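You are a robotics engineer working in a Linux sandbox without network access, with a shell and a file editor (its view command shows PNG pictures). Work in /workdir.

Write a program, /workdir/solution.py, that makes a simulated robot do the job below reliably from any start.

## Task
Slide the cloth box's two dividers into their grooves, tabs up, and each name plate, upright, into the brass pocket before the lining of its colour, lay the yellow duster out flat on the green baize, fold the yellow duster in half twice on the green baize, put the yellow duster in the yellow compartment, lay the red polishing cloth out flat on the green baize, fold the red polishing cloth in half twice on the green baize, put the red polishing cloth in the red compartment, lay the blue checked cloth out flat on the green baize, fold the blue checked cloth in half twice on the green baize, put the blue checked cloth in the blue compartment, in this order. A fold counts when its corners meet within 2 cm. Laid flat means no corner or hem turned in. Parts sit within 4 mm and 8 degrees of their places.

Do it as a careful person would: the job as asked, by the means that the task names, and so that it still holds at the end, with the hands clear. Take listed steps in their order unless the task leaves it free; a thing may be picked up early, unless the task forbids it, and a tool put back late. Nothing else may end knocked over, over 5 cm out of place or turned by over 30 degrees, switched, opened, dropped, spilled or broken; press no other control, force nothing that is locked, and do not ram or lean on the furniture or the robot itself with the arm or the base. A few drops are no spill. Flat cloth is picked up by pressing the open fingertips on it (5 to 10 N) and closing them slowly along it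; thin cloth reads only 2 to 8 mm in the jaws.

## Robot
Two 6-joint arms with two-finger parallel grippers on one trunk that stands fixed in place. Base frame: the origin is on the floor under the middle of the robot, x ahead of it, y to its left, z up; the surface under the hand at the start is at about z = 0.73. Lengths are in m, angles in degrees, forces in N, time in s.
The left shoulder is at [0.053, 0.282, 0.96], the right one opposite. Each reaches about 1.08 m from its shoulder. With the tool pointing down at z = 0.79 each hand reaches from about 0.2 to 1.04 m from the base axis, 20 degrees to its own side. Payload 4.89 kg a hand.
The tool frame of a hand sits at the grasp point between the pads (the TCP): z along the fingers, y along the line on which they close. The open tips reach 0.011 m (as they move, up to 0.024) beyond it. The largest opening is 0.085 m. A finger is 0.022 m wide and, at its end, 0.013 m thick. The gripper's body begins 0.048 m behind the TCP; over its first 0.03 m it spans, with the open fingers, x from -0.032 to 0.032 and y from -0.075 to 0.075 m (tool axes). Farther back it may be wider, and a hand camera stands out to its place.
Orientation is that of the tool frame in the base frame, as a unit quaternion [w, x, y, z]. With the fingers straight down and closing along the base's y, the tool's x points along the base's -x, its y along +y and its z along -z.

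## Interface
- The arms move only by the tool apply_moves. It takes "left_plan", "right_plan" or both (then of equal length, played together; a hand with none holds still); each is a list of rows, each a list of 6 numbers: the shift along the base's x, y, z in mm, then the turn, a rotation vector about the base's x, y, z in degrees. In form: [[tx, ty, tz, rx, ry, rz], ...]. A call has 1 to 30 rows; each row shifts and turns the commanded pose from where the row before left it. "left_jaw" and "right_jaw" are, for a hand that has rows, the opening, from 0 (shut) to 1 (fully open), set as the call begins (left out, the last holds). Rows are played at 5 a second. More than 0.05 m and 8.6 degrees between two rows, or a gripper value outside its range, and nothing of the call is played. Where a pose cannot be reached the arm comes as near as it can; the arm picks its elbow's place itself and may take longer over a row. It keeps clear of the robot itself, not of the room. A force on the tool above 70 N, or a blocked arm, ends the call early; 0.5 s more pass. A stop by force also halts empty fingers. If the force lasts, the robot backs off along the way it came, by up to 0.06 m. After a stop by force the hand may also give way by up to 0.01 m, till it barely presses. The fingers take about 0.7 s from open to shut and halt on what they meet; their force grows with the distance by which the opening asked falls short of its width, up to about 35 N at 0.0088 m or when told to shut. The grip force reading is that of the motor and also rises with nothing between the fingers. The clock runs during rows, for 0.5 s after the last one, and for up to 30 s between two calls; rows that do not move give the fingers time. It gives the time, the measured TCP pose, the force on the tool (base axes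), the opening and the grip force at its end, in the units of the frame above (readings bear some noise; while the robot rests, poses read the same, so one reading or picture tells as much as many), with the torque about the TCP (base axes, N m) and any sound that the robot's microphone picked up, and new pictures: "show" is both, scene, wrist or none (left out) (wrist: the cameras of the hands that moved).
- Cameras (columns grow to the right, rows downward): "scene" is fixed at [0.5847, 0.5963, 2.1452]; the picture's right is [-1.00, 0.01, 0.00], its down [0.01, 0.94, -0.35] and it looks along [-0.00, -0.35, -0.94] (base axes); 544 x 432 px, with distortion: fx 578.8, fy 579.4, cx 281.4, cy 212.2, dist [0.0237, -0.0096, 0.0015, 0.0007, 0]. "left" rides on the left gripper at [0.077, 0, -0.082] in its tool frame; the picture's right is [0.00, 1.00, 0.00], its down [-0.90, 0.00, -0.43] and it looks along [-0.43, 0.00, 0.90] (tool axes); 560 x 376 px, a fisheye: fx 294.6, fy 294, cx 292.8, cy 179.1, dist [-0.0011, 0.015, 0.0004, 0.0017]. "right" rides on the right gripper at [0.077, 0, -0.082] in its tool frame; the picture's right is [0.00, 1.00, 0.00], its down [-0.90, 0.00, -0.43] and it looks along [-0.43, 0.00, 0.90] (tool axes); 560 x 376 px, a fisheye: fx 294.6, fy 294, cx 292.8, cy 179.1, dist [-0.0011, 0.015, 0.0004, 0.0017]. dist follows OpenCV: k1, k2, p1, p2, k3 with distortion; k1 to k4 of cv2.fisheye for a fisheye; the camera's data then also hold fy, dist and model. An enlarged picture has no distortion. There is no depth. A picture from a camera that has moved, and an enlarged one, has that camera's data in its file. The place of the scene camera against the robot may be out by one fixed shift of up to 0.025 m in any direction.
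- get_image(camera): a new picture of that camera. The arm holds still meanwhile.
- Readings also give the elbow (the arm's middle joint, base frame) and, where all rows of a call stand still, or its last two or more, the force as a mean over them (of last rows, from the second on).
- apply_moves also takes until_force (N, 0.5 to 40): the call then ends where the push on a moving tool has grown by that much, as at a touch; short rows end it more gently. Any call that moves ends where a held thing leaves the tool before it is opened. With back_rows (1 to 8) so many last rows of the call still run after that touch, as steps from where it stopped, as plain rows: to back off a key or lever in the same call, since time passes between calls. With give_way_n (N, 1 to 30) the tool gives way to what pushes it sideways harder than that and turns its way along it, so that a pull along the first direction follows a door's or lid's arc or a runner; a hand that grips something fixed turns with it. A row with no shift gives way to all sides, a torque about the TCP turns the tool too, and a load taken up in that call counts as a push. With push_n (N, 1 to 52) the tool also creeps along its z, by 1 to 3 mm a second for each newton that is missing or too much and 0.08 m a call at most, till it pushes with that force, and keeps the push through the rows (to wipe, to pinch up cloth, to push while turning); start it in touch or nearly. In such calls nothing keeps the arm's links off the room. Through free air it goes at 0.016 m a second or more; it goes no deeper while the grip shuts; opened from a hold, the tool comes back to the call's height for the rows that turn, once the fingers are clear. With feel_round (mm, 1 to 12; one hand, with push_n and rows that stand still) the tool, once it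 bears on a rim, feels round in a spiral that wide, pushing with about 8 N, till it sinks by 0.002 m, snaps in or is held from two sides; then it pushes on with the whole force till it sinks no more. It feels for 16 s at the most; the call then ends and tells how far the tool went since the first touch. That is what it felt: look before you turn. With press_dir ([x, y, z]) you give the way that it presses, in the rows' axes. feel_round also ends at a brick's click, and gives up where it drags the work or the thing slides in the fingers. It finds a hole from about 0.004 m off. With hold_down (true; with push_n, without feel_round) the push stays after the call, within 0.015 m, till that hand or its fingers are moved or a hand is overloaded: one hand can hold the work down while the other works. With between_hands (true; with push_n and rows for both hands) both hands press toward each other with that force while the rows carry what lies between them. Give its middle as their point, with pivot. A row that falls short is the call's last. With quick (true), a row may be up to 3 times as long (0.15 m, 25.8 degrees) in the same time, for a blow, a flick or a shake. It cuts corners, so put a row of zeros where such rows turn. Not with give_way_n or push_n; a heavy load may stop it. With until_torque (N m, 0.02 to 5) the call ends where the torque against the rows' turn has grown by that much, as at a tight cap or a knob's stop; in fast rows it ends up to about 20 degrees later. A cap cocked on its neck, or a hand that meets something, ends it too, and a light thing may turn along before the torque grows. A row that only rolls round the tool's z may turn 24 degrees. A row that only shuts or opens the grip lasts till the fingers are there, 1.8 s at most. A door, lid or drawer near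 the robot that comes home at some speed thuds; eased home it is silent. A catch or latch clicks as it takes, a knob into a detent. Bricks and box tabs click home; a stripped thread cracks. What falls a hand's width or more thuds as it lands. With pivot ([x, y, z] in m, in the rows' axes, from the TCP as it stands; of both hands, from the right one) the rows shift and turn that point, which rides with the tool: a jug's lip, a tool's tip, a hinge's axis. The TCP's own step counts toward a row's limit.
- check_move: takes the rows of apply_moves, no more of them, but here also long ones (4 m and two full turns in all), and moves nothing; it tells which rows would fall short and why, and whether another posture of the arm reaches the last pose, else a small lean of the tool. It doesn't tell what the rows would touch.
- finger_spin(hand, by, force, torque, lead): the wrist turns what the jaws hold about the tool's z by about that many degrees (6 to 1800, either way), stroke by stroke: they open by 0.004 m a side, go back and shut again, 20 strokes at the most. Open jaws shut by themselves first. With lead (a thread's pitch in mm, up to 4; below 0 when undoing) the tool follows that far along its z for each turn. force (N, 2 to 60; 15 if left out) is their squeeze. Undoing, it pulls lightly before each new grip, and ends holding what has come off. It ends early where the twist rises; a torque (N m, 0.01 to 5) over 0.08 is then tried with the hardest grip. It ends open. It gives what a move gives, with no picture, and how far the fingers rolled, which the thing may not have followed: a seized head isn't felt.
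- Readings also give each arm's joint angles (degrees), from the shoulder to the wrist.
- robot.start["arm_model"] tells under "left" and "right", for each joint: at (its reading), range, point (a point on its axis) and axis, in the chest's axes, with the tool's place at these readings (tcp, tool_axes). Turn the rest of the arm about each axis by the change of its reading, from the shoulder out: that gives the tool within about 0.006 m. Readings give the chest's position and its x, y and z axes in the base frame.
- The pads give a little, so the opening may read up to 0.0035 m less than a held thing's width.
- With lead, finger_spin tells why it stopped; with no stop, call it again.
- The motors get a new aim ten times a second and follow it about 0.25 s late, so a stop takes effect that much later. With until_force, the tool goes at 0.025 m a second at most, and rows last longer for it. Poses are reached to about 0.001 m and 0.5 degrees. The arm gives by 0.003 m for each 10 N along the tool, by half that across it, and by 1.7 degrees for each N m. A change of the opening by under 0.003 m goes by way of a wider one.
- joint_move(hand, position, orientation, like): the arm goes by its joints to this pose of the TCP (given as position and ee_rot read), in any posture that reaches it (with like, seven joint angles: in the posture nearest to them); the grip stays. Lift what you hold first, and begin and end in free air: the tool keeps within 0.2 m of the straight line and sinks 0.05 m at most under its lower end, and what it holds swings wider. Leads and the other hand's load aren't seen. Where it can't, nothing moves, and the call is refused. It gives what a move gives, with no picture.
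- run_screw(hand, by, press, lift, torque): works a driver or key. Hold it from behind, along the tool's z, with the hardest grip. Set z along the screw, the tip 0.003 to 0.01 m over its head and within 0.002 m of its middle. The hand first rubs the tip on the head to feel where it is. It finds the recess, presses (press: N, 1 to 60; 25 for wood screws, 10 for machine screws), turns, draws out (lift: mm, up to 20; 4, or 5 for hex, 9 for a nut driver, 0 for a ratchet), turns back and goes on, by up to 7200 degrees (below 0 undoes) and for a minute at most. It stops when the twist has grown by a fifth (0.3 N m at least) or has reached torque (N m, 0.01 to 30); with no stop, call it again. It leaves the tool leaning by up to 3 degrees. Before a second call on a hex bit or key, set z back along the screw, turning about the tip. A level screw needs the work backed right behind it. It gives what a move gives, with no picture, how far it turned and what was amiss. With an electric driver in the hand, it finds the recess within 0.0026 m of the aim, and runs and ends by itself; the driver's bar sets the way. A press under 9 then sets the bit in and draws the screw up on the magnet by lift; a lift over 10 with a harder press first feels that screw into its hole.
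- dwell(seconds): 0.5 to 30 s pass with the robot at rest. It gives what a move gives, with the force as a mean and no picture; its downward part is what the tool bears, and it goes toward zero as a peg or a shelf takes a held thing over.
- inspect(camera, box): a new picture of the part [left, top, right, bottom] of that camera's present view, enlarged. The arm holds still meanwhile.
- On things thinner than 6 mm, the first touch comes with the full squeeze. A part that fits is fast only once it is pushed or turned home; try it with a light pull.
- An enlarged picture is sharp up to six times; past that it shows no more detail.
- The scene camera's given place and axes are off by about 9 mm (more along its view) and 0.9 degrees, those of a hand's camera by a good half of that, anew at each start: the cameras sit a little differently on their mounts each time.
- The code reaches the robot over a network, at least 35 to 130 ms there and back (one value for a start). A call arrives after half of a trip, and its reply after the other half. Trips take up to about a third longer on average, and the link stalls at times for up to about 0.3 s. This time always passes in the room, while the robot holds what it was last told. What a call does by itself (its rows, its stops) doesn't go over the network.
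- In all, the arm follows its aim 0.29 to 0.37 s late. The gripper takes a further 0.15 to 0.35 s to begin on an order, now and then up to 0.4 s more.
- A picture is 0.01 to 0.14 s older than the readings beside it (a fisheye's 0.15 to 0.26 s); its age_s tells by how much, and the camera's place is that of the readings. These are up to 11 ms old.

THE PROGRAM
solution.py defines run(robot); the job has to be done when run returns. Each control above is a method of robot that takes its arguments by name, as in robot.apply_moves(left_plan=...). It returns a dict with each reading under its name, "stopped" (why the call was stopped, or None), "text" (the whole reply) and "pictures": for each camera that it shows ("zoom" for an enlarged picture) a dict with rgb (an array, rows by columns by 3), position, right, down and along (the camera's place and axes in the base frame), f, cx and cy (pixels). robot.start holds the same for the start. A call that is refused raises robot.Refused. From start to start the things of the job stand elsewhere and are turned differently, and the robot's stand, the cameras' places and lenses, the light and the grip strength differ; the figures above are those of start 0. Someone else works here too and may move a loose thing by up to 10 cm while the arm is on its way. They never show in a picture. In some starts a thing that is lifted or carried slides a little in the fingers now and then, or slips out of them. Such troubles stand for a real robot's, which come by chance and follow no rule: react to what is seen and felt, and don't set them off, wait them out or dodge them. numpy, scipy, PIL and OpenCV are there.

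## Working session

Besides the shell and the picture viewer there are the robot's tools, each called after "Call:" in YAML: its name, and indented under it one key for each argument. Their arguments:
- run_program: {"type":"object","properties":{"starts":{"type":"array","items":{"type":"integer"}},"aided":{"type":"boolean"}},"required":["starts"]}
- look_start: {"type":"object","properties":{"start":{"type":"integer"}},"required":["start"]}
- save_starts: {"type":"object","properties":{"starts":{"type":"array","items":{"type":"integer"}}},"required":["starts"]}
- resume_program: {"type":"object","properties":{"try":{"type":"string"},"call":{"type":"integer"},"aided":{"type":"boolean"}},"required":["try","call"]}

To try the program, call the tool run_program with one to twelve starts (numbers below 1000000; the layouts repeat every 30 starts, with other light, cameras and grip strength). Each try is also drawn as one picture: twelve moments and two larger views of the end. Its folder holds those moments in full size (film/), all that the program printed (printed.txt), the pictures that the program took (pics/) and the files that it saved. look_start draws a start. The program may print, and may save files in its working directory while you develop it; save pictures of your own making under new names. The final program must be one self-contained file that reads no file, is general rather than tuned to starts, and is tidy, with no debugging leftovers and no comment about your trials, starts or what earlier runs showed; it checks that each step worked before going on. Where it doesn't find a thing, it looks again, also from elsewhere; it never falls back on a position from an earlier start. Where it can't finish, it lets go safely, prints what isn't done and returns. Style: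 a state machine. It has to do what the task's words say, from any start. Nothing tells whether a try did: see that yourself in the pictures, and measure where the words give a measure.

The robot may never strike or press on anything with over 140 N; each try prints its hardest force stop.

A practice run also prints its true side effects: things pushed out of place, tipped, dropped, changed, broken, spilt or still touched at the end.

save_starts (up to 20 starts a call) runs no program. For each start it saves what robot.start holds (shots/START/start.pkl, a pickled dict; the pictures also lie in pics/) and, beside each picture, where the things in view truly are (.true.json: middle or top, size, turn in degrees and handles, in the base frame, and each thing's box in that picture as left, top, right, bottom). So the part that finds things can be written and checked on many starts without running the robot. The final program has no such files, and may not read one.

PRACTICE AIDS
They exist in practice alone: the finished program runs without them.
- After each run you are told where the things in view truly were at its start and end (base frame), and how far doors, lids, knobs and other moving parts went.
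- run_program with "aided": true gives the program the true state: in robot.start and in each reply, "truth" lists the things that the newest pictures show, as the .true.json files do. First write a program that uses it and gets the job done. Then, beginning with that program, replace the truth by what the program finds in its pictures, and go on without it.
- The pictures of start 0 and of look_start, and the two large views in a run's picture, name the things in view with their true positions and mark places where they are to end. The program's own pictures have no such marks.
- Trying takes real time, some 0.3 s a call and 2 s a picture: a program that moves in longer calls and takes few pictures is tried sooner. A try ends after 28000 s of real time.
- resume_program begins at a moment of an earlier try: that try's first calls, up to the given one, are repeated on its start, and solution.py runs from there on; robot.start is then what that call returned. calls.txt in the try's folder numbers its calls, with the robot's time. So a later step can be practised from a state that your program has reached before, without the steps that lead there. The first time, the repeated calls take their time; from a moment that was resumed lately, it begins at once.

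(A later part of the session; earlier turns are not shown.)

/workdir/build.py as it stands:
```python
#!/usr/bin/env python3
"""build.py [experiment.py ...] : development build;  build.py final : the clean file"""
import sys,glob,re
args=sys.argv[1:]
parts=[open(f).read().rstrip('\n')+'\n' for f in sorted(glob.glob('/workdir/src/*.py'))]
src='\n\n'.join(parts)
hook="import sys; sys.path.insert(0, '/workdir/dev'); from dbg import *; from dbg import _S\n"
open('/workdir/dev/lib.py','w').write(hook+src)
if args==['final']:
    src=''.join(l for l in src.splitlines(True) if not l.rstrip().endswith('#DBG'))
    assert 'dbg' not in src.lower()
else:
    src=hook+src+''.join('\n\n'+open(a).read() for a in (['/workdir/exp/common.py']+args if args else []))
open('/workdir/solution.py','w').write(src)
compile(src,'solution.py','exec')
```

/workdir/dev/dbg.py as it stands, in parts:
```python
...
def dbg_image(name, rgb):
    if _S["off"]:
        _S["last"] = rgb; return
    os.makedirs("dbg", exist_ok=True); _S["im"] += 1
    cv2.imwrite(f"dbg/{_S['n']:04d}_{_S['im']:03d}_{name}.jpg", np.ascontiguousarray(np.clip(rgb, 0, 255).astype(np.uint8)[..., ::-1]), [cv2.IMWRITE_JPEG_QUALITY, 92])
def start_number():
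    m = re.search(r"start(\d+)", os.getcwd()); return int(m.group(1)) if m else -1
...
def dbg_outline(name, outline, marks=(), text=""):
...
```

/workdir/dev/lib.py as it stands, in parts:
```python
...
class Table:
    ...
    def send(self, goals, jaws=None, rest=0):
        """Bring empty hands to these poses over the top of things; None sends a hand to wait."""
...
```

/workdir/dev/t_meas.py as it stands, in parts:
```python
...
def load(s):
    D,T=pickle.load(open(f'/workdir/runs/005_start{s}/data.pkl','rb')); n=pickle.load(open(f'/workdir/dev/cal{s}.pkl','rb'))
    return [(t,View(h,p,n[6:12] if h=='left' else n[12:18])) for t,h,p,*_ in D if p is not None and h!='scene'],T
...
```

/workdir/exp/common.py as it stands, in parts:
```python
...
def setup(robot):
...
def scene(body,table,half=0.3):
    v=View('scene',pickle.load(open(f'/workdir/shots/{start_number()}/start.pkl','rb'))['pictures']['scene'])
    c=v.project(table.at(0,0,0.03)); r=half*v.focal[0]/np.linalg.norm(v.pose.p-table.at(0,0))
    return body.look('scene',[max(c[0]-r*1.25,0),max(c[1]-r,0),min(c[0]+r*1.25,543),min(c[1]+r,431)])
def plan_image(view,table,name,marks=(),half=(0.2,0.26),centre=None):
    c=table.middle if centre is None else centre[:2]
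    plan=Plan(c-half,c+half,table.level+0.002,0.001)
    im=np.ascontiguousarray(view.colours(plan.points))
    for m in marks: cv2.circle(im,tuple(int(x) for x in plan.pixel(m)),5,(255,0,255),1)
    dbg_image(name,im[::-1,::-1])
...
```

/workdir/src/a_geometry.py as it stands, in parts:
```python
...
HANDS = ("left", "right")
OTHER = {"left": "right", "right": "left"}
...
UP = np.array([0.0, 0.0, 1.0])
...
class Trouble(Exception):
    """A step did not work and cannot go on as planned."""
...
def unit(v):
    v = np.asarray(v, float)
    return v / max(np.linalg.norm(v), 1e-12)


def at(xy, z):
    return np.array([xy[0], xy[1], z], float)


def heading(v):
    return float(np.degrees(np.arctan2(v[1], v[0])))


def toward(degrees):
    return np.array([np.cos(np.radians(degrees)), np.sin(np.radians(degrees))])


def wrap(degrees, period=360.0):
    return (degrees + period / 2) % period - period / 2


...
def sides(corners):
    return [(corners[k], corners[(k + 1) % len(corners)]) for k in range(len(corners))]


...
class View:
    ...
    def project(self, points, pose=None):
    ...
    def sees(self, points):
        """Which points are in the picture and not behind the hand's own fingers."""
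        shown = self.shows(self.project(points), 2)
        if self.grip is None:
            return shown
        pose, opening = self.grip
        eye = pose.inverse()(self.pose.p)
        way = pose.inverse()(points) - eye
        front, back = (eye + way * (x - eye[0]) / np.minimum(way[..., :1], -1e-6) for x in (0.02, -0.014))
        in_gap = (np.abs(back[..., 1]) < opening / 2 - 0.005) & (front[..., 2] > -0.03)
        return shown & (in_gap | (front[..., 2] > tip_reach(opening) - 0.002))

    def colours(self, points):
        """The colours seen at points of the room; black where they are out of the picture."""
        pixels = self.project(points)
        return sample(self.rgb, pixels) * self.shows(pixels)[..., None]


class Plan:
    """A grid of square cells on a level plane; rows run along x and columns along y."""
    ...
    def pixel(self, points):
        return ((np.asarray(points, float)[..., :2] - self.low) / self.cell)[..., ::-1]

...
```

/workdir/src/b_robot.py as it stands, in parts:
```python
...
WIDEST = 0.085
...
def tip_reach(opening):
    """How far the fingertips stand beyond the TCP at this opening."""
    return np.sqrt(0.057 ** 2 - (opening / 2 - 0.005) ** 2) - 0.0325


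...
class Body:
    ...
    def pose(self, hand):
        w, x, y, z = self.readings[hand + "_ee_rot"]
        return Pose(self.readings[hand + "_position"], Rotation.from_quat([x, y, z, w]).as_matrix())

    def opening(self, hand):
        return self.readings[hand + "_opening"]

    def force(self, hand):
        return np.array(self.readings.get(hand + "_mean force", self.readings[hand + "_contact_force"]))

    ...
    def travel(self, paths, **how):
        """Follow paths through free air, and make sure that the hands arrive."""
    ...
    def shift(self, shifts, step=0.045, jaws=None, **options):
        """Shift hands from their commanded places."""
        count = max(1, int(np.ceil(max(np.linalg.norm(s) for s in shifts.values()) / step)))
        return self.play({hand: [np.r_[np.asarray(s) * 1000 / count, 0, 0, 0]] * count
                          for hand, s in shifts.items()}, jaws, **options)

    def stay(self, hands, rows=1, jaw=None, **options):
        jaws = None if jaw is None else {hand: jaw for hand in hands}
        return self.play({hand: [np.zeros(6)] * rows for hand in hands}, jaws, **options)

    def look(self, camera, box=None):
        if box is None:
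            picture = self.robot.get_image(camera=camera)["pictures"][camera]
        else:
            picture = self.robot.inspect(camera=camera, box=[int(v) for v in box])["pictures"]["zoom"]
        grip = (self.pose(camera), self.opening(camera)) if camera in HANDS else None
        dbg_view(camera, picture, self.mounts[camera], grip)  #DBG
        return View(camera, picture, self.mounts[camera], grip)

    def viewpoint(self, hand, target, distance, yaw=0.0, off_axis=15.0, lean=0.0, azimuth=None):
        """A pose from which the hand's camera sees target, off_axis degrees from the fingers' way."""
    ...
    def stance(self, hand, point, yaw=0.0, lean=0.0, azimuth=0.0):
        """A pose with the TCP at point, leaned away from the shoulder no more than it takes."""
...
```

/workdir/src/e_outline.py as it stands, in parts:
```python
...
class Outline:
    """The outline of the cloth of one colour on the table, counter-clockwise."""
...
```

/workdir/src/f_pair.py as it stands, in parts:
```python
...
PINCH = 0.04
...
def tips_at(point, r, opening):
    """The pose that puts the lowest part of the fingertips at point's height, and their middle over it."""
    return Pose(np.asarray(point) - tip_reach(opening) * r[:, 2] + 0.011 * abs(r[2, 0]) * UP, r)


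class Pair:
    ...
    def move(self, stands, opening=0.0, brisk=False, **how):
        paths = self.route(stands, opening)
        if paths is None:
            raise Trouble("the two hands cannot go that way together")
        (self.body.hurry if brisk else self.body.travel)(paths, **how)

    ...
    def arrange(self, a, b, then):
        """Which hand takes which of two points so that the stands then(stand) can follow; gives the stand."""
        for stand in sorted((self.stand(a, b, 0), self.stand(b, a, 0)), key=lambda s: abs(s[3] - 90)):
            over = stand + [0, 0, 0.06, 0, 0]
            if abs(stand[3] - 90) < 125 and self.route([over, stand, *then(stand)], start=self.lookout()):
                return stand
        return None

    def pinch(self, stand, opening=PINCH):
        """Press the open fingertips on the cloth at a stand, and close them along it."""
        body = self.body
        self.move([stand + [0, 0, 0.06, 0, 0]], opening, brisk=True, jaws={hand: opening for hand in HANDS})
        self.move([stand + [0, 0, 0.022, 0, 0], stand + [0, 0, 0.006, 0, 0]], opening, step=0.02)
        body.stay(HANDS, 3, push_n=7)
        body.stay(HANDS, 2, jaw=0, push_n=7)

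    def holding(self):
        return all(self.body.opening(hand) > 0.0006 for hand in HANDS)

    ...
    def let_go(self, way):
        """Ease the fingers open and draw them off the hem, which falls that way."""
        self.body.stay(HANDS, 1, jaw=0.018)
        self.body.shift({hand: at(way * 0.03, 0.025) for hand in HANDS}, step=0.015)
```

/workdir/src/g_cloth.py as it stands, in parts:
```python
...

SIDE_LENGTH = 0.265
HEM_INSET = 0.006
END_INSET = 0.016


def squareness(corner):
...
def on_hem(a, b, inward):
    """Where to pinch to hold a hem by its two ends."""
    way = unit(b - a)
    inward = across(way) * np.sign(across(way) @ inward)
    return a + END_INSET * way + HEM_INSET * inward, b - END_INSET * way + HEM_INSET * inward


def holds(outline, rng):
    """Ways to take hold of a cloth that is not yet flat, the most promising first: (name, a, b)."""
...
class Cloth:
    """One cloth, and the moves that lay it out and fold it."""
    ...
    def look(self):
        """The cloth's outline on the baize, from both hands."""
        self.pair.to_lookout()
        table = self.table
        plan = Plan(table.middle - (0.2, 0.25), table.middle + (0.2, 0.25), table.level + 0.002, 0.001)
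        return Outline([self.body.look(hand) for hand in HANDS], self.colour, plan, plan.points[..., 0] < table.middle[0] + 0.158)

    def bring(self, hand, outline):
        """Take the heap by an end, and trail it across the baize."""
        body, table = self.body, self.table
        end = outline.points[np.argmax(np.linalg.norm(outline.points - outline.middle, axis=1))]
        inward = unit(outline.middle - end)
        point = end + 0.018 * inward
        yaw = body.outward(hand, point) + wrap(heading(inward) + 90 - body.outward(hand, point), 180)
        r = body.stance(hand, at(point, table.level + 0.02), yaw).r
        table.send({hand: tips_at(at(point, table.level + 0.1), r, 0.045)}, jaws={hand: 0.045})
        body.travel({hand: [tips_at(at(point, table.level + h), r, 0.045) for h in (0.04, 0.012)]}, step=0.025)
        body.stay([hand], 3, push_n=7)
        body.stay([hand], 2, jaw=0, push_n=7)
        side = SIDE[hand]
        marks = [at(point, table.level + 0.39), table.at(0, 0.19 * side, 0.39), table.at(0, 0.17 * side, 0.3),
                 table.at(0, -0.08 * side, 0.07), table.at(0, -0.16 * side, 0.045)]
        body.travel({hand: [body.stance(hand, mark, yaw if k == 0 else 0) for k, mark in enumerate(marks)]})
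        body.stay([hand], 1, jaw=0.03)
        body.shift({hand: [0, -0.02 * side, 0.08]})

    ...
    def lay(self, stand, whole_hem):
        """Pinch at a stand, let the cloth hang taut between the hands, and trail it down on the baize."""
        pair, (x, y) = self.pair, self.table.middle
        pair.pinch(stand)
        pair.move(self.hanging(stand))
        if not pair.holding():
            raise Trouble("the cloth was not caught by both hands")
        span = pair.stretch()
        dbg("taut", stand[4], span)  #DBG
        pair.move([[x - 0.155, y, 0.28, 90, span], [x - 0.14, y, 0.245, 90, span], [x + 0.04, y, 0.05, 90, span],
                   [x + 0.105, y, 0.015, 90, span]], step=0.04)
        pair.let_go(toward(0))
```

View /workdir/v/a.png

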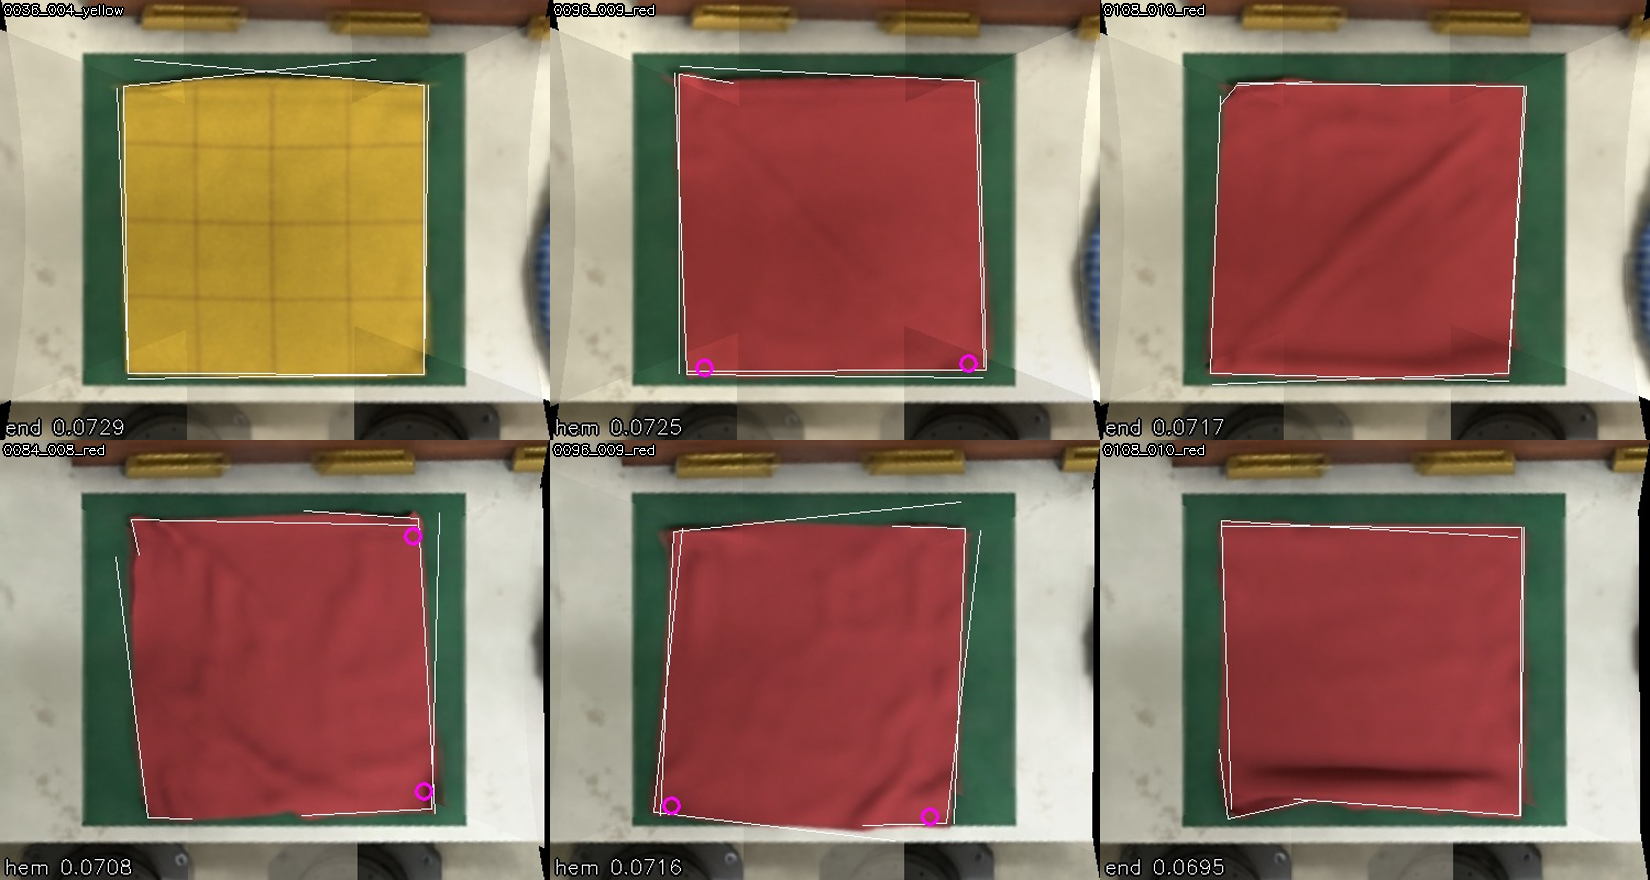

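```bash
cd /workdir; python3 - <<'E'
s=open('src/a_geometry.py').read()
old=s[s.index("        in_gap = "):s.index("    def colours(self, points):")]
s=s.replace(old,'''        between_pads = np.abs(back[..., 1]) < opening / 2 - 0.005
        beside = np.abs(front[..., 1]) > opening / 2 + np.where(front[..., 2] > -0.008, 0.02, 0.036)
        return shown & ((between_pads | beside) & (front[..., 2] > -0.03) | (front[..., 2] > tip_reach(opening) - 0.002))

''')
open('src/a_geometry.py','w').write(s)
s=open('src/b_robot.py').read()
s=s.replace('''            picture = self.robot.get_image(camera=camera)["pictures"][camera]
''','''            reply = self.robot.get_image(camera=camera)
            _S["truth"] = reply.get("truth")  #DBG
            picture = reply["pictures"][camera]
''')
s=s.replace('''    def look(self, camera, box=None):''','''    def pinch(self, hands):
        """Press the open fingertips down on cloth, and close them along it."""
        for _ in range(5):
            self.stay(hands, 2, push_n=7)
            if all(self.force(hand)[2] > 3.5 for hand in hands):
                break
        self.stay(hands, 2, jaw=0, push_n=7)

    def holds_cloth(self, hand):
        return self.opening(hand) > 0.0006

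    def look(self, camera, box=None):''')
open('src/b_robot.py','w').write(s)
s=open('src/f_pair.py').read()
s=s.replace('''[0, 0, 0.006, 0, 0]], opening, step=0.02)
        body.stay(HANDS, 3, push_n=7)
        body.stay(HANDS, 2, jaw=0, push_n=7)''','''[0, 0, thickness, 0, 0]], opening, step=0.02)
        body.pinch(HANDS)''').replace("def pinch(self, stand, opening=PINCH):","def pinch(self, stand, opening=PINCH, thickness=0.001):")
s=s.replace("return all(self.body.opening(hand) > 0.0006 for hand in HANDS)","return all(self.body.holds_cloth(hand) for hand in HANDS)")
open('src/f_pair.py','w').write(s)
s=open('src/e_outline.py').read()
s+='''
    def corner_near(self, point, within=0.035):
        near = [corner for corner in self.corners if np.linalg.norm(corner.tip - point) < within]
        return min(near, key=lambda corner: np.linalg.norm(corner.tip - point), default=None)

    def quadrilateral(self):
        """Its four outermost points, in the order of frame."""
        frame = self.frame()
        return np.array([self.points[np.argmax(self.points @ unit(p - frame.mean(0)))] for p in frame])

    def straying(self, polygon):
        """How far the outline gets from a polygon."""
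        contour = (polygon * 1000).astype(np.float32)
        return max(abs(cv2.pointPolygonTest(contour, tuple(p), True)) for p in self.points[::3] * 1000) / 1000
'''
open('src/e_outline.py','w').write(s)
s=open('src/g_cloth.py').read()
s=s.replace("SIDE_LENGTH = 0.265","SIDE_LENGTH = 0.27")
s=s.replace('''        body.travel({hand: [tips_at(at(point, table.level + h), r, 0.045) for h in (0.04, 0.012)]}, step=0.025)
        body.stay([hand], 3, push_n=7)
        body.stay([hand], 2, jaw=0, push_n=7)
''','''        body.travel({hand: [tips_at(at(point, table.level + 0.02), r, 0.045)]}, step=0.03)
        body.shift({hand: -0.025 * UP}, step=0.005, until_force=4)
        body.pinch([hand])
        body.shift({hand: 0.06 * UP})
        if not body.holds_cloth(hand):
            raise Trouble("the heap was not caught")
''')
old=s[s.index("        pair.move([[x - 0.155"):]
s=s.replace(old,'''        back = self.table.near - 0.02 if whole_hem else x - 0.155
        pair.move([[back, y, 0.28, 90, span], [back, y, 0.235, 90, span], [x + 0.04, y, 0.045, 90, span],
                   [x + 0.108, y, 0.012, 90, span]], step=0.04)
        pair.let_go(toward(0))

    def fold(self, carried, kept, height):
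        """Carry two corners over onto the two opposite ones."""
        pair = self.pair
        way = unit(kept.mean(0) - carried.mean(0))
        grips = on_hem(*carried, way)

        def landing(corners, stand):
            a, b = (p - (TAB + HEM_INSET) * way for p in on_hem(*corners, way))
            ends = (pair.stand(a, b, height), pair.stand(b, a, height))
            end = min(ends, key=lambda s: abs(s[3] - stand[3]))
            end[4] = stand[4]
            return end

        def arc(stand):
            end = landing(kept - way * PINCH / 2, stand)
            rise = np.array([0, 0, 0.4 * np.linalg.norm((end - stand)[:2]), 0, 0])
            return [stand + share * (end - stand) + lift * rise for share, lift in ((0.15, 0.55), (0.4, 1), (0.6, 0.95), (0.85, 0.4), (1, 0))]

        stand = pair.arrange(*grips, arc)
        if stand is None:
            raise Trouble("the fold is out of the hands' reach")
        dbg("fold stand", stand)  #DBG
        pair.pinch(stand)
        pair.move(arc(stand)[:2], step=0.03, rest=1)
        if not pair.holding():
            raise Trouble("the hem was not caught by both hands")
        plan = Plan(kept.min(0) - 0.07, kept.max(0) + 0.07, self.table.level + 0.002, 0.001)
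        below = Outline([self.body.look(hand) for hand in HANDS], self.colour, plan, self.clear_of_box(plan))
        corners = [below.corner_near(point - way * PINCH / 4) for point in kept]
        dbg_outline("under", below, kept)  #DBG
        dbg("kept moved", [c and c.tip - k for c, k in zip(corners, kept)])  #DBG
        kept = np.array([corner.tip if corner else point - way * PINCH / 2 for corner, point in zip(corners, kept)])
        end = landing(kept, stand)
        top = arc(stand)[1]
        pair.move([top + share * (end - top) + [0, 0, lift, 0, 0] for share, lift in ((0.35, 0.015), (0.75, 0.005), (1, 0))], step=0.025)
        pair.let_go(way)
        return kept

    def clear_of_box(self, plan):
        return plan.points[..., 0] < self.table.middle[0] + 0.158
''')
s=s.replace("END_INSET = 0.016\n","END_INSET = 0.016\nTAB = 0.026\n")
s=s.replace("plan, plan.points[..., 0] < table.middle[0] + 0.158)\n\n    def bring","plan, self.clear_of_box(plan))\n\n    def bring")
open('src/g_cloth.py','w').write(s)
E
cat > exp/e9.py <<'E'
import json
def truth_of(colour):
    for t in _S.get('truth') or []:
        if t['name'].startswith(colour) and ('cloth' in t['name'] or 'duster' in t['name']): return {k:v for k,v in t.items() if k not in ('name','box')}
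def find(body,table,colour):
    h='right' if colour=='blue' else 'left'
    c=table.at(*{'yellow':(-0.04,0.36),'red':(0.23,0.36),'blue':(0,-0.28)}[colour])
    table.send({OTHER[h]:None,h:body.viewpoint(h,c,0.38,0,14)},rest=2,jaws={h:WIDEST})
    plan=Plan(c[:2]-0.17,c[:2]+0.17,table.level+0.004,0.001)
    ok=plan.points[...,1]>table.middle[1]+0.245 if colour=='red' else (plan.points[...,0]<table.middle[0]+0.16)&(plan.points[...,1]>table.middle[1]-0.37)
    o=Outline([body.look(h)],colour,plan,ok)
    return h,o
def state(o,colour,name):
    q=o.quadrilateral(); sd=np.array([np.linalg.norm(a-b) for a,b in sides(q)]); cs=[o.corner_near(p,0.02) for p in q]
    dbg(name,colour,'area',round(o.area,4),'sides',sd,'stray',round(o.straying(q),4),[c and (round(c.angle),round(c.blunt*1000)) for c in cs],truth_of(colour))
    return q,sd,cs
def flat(o,colour):
    q,sd,cs=state(o,colour,'state')
    return sd.min()>0.258 and o.straying(q)<0.013 and o.area>0.07
def closeups(cloth,pts,name):
    body,table=cloth.body,cloth.table
    body.shift({h:0.05*UP for h in HANDS}); ims=[]
    for h in HANDS:
        v=body.look(h)
        p=min(pts,key=lambda p:np.linalg.norm(p-body.pose(h).p[:2])); c=v.project(at(p,table.level+0.004))
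        z=body.look(h,[max(c[0]-75,0),max(c[1]-75,0),min(c[0]+75,559),min(c[1]+75,375)])
        plan=Plan(p-0.04,p+0.04,table.level+0.004,0.0004); im=np.ascontiguousarray(z.colours(plan.points))
        cv2.circle(im,tuple(int(x) for x in plan.pixel(p)),2,(255,0,255),-1); ims.append(im[::-1,::-1])
    dbg_image(name,np.vstack(ims))
def carry(cloth,o,edge,inward,goal):
    body,table=cloth.body,cloth.table
    h='left' if goal[1]>table.middle[1]+0.0 else 'right'
    p=edge.mean(0)+0.012*inward; w=0.045
    yaw=wrap(heading(inward)+90,180); r=body.stance(h,at(p,table.level+0.02),yaw).r
    table.send({OTHER[h]:None}); table.send({h:tips_at(at(p,table.level+0.1),r,w)},jaws={h:w})
    body.travel({h:[tips_at(at(p,table.level+z),r,w) for z in (0.025,0.006)]},step=0.03); body.pinch([h])
    T=lambda xy,z:tips_at(at(xy,table.level+z),body.stance(h,at(xy,table.level+z+0.025),yaw).r,0)
    body.travel({h:[T(p+inward*0.05,0.08),T(p+inward*0.09,0.2)]},step=0.04); dbg('carry grip',body.opening(h))
    scene(body,table,0.25)
    way=-inward; g=goal[:2]
    body.travel({h:[T(g,0.2),T(g-way*0.02,0.135),T(g-way*0.075,0.13),T(g-way*0.07,0.11),T(g+way*0.01,0.035),T(g+way*0.04,0.022)]},step=0.03)
    body.stay([h],1,jaw=0.02); body.shift({h:at(way*0.015,0.02)},step=0.015); body.shift({h:0.08*UP})
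    table.send({h:body.viewpoint(h,goal,0.27,0,12)},jaws={h:WIDEST},rest=2)
    v=body.look(h); dbg('carried',truth_of(cloth.colour)); plan_image(v,table,'box',(),(0.13,0.13),goal)
def run(robot):
    body,table=setup(robot)
    tr=json.load(open(f'/workdir/shots/{start_number()}/pics/000_scene.true.json')); tr=tr if isinstance(tr,list) else tr['things']
    for k,colour in enumerate(('yellow','red','blue')):
      try:
        cloth=Cloth(colour,body,table); cloth.rng=np.random.default_rng(start_number()*3+k)
        for n in range(3):
            try: cloth.bring(*find(body,table,colour)); break
            except Trouble as e: dbg('trouble',e)
        for n in range(8):
            o=cloth.look()
            if flat(o,colour) or n==7:
                dbg_outline(colour,o,[],'end'); break
            for name,a,b in holds(o,cloth.rng):
                stand=cloth.pair.arrange(a,b,cloth.hanging)
                if stand is not None: break
            dbg_outline(colour,o,[a,b],name); dbg('hold',name,stand)
            try: cloth.lay(stand,name=='hem')
            except Trouble as e:
                dbg('trouble',e); cloth.pair.move([[*table.middle,0.05,90,0.2]]); body.stay(HANDS,1,jaw=0.04)
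        q=o.quadrilateral()
        kept=cloth.fold(q[[3,2]],q[[0,1]],0.012); closeups(cloth,kept,'c1')
        o=cloth.look(); q,_,_=state(o,colour,'fold1'); dbg_outline('fold1',o,kept)
        kept=cloth.fold(q[[0,3]],q[[1,2]],0.016); closeups(cloth,kept,'c2')
        o=cloth.look(); q,_,_=state(o,colour,'fold2'); dbg_outline('fold2',o,kept)
        goal=np.array([t['top'] for t in TRUTH(robot) if t['name']==colour+' compartment'][0])
        carry(cloth,o,q[[0,1]],unit(q[[3,2]].mean(0)-q[[0,1]].mean(0)),goal)
      except Trouble as e:
        dbg('FAILED',e); return
def TRUTH(robot): return robot.start['truth']
E
sed -i '/^    tr=json.load/d' exp/e9.py
python3 build.py exp/e9.py; python3 - <<'E'
import pickle,json,glob
for s in (0,1,2,4,19,26):
    n=set()
    for f in glob.glob(f'/workdir/shots/{s}/pics/*.true.json'):
        j=json.load(open(f)); j=j if isinstance(j,list) else j.get('things')
        n|={t['name'] for t in j if 'top' in t}
    print(s,n)
E
```

```text
0 {'red compartment', 'yellow compartment', 'blue compartment', 'green baize'}
1 {'red compartment', 'yellow compartment', 'blue compartment', 'green baize'}
2 {'red compartment', 'yellow compartment', 'blue compartment', 'green baize'}
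4 {'red compartment', 'yellow compartment', 'blue compartment', 'green baize'}
19 {'red compartment', 'yellow compartment', 'blue compartment', 'green baize'}
26 {'red compartment', 'yellow compartment', 'blue compartment', 'green baize'}
```

```bash
cd /workdir; ls; ls src exp dev runs | head -120; wc -l src/*.py exp/e9.py exp/common.py
```

```text
build.py
dev
exp
mo.py
mont.py
pics
runs
sh.sh
shots
solution.py
src
start0
tab.py
v
dev:
FF.pkl
__pycache__
cal
cal0.pkl
cal7.pkl
dbg.py
lib.py
t_arm.py
t_arm2.py
t_cal.py
t_cal2.py
t_col.py
t_m2.py
t_m3.py
t_meas.py
t_o.py
vw.py
xl.py

exp:
common.py
e1.py
e2.py
e3.py
e4.py
e5.py
e6.py
e7.py
e8.py
e9.py

runs:
003_start0
004_start0
004_start1
004_start2
004_start4
005_start0
005_start7
006_start0
006_start19
006_start26
006_start3
007_start0
007_start1
007_start2
007_start4
008_start0
008_start1
009_start0
010_start0
011_start0
011_start1
012_start0
012_start1
013_start0
014_start0
014_start1
014_start2
014_start4

src:
a_geometry.py
b_robot.py
c_table.py
e_outline.py
f_pair.py
g_cloth.py
  334 src/a_geometry.py
  228 src/b_robot.py
  132 src/c_table.py
   90 src/e_outline.py
  107 src/f_pair.py
  146 src/g_cloth.py
   73 exp/e9.py
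  163 exp/common.py
 1273 total
```

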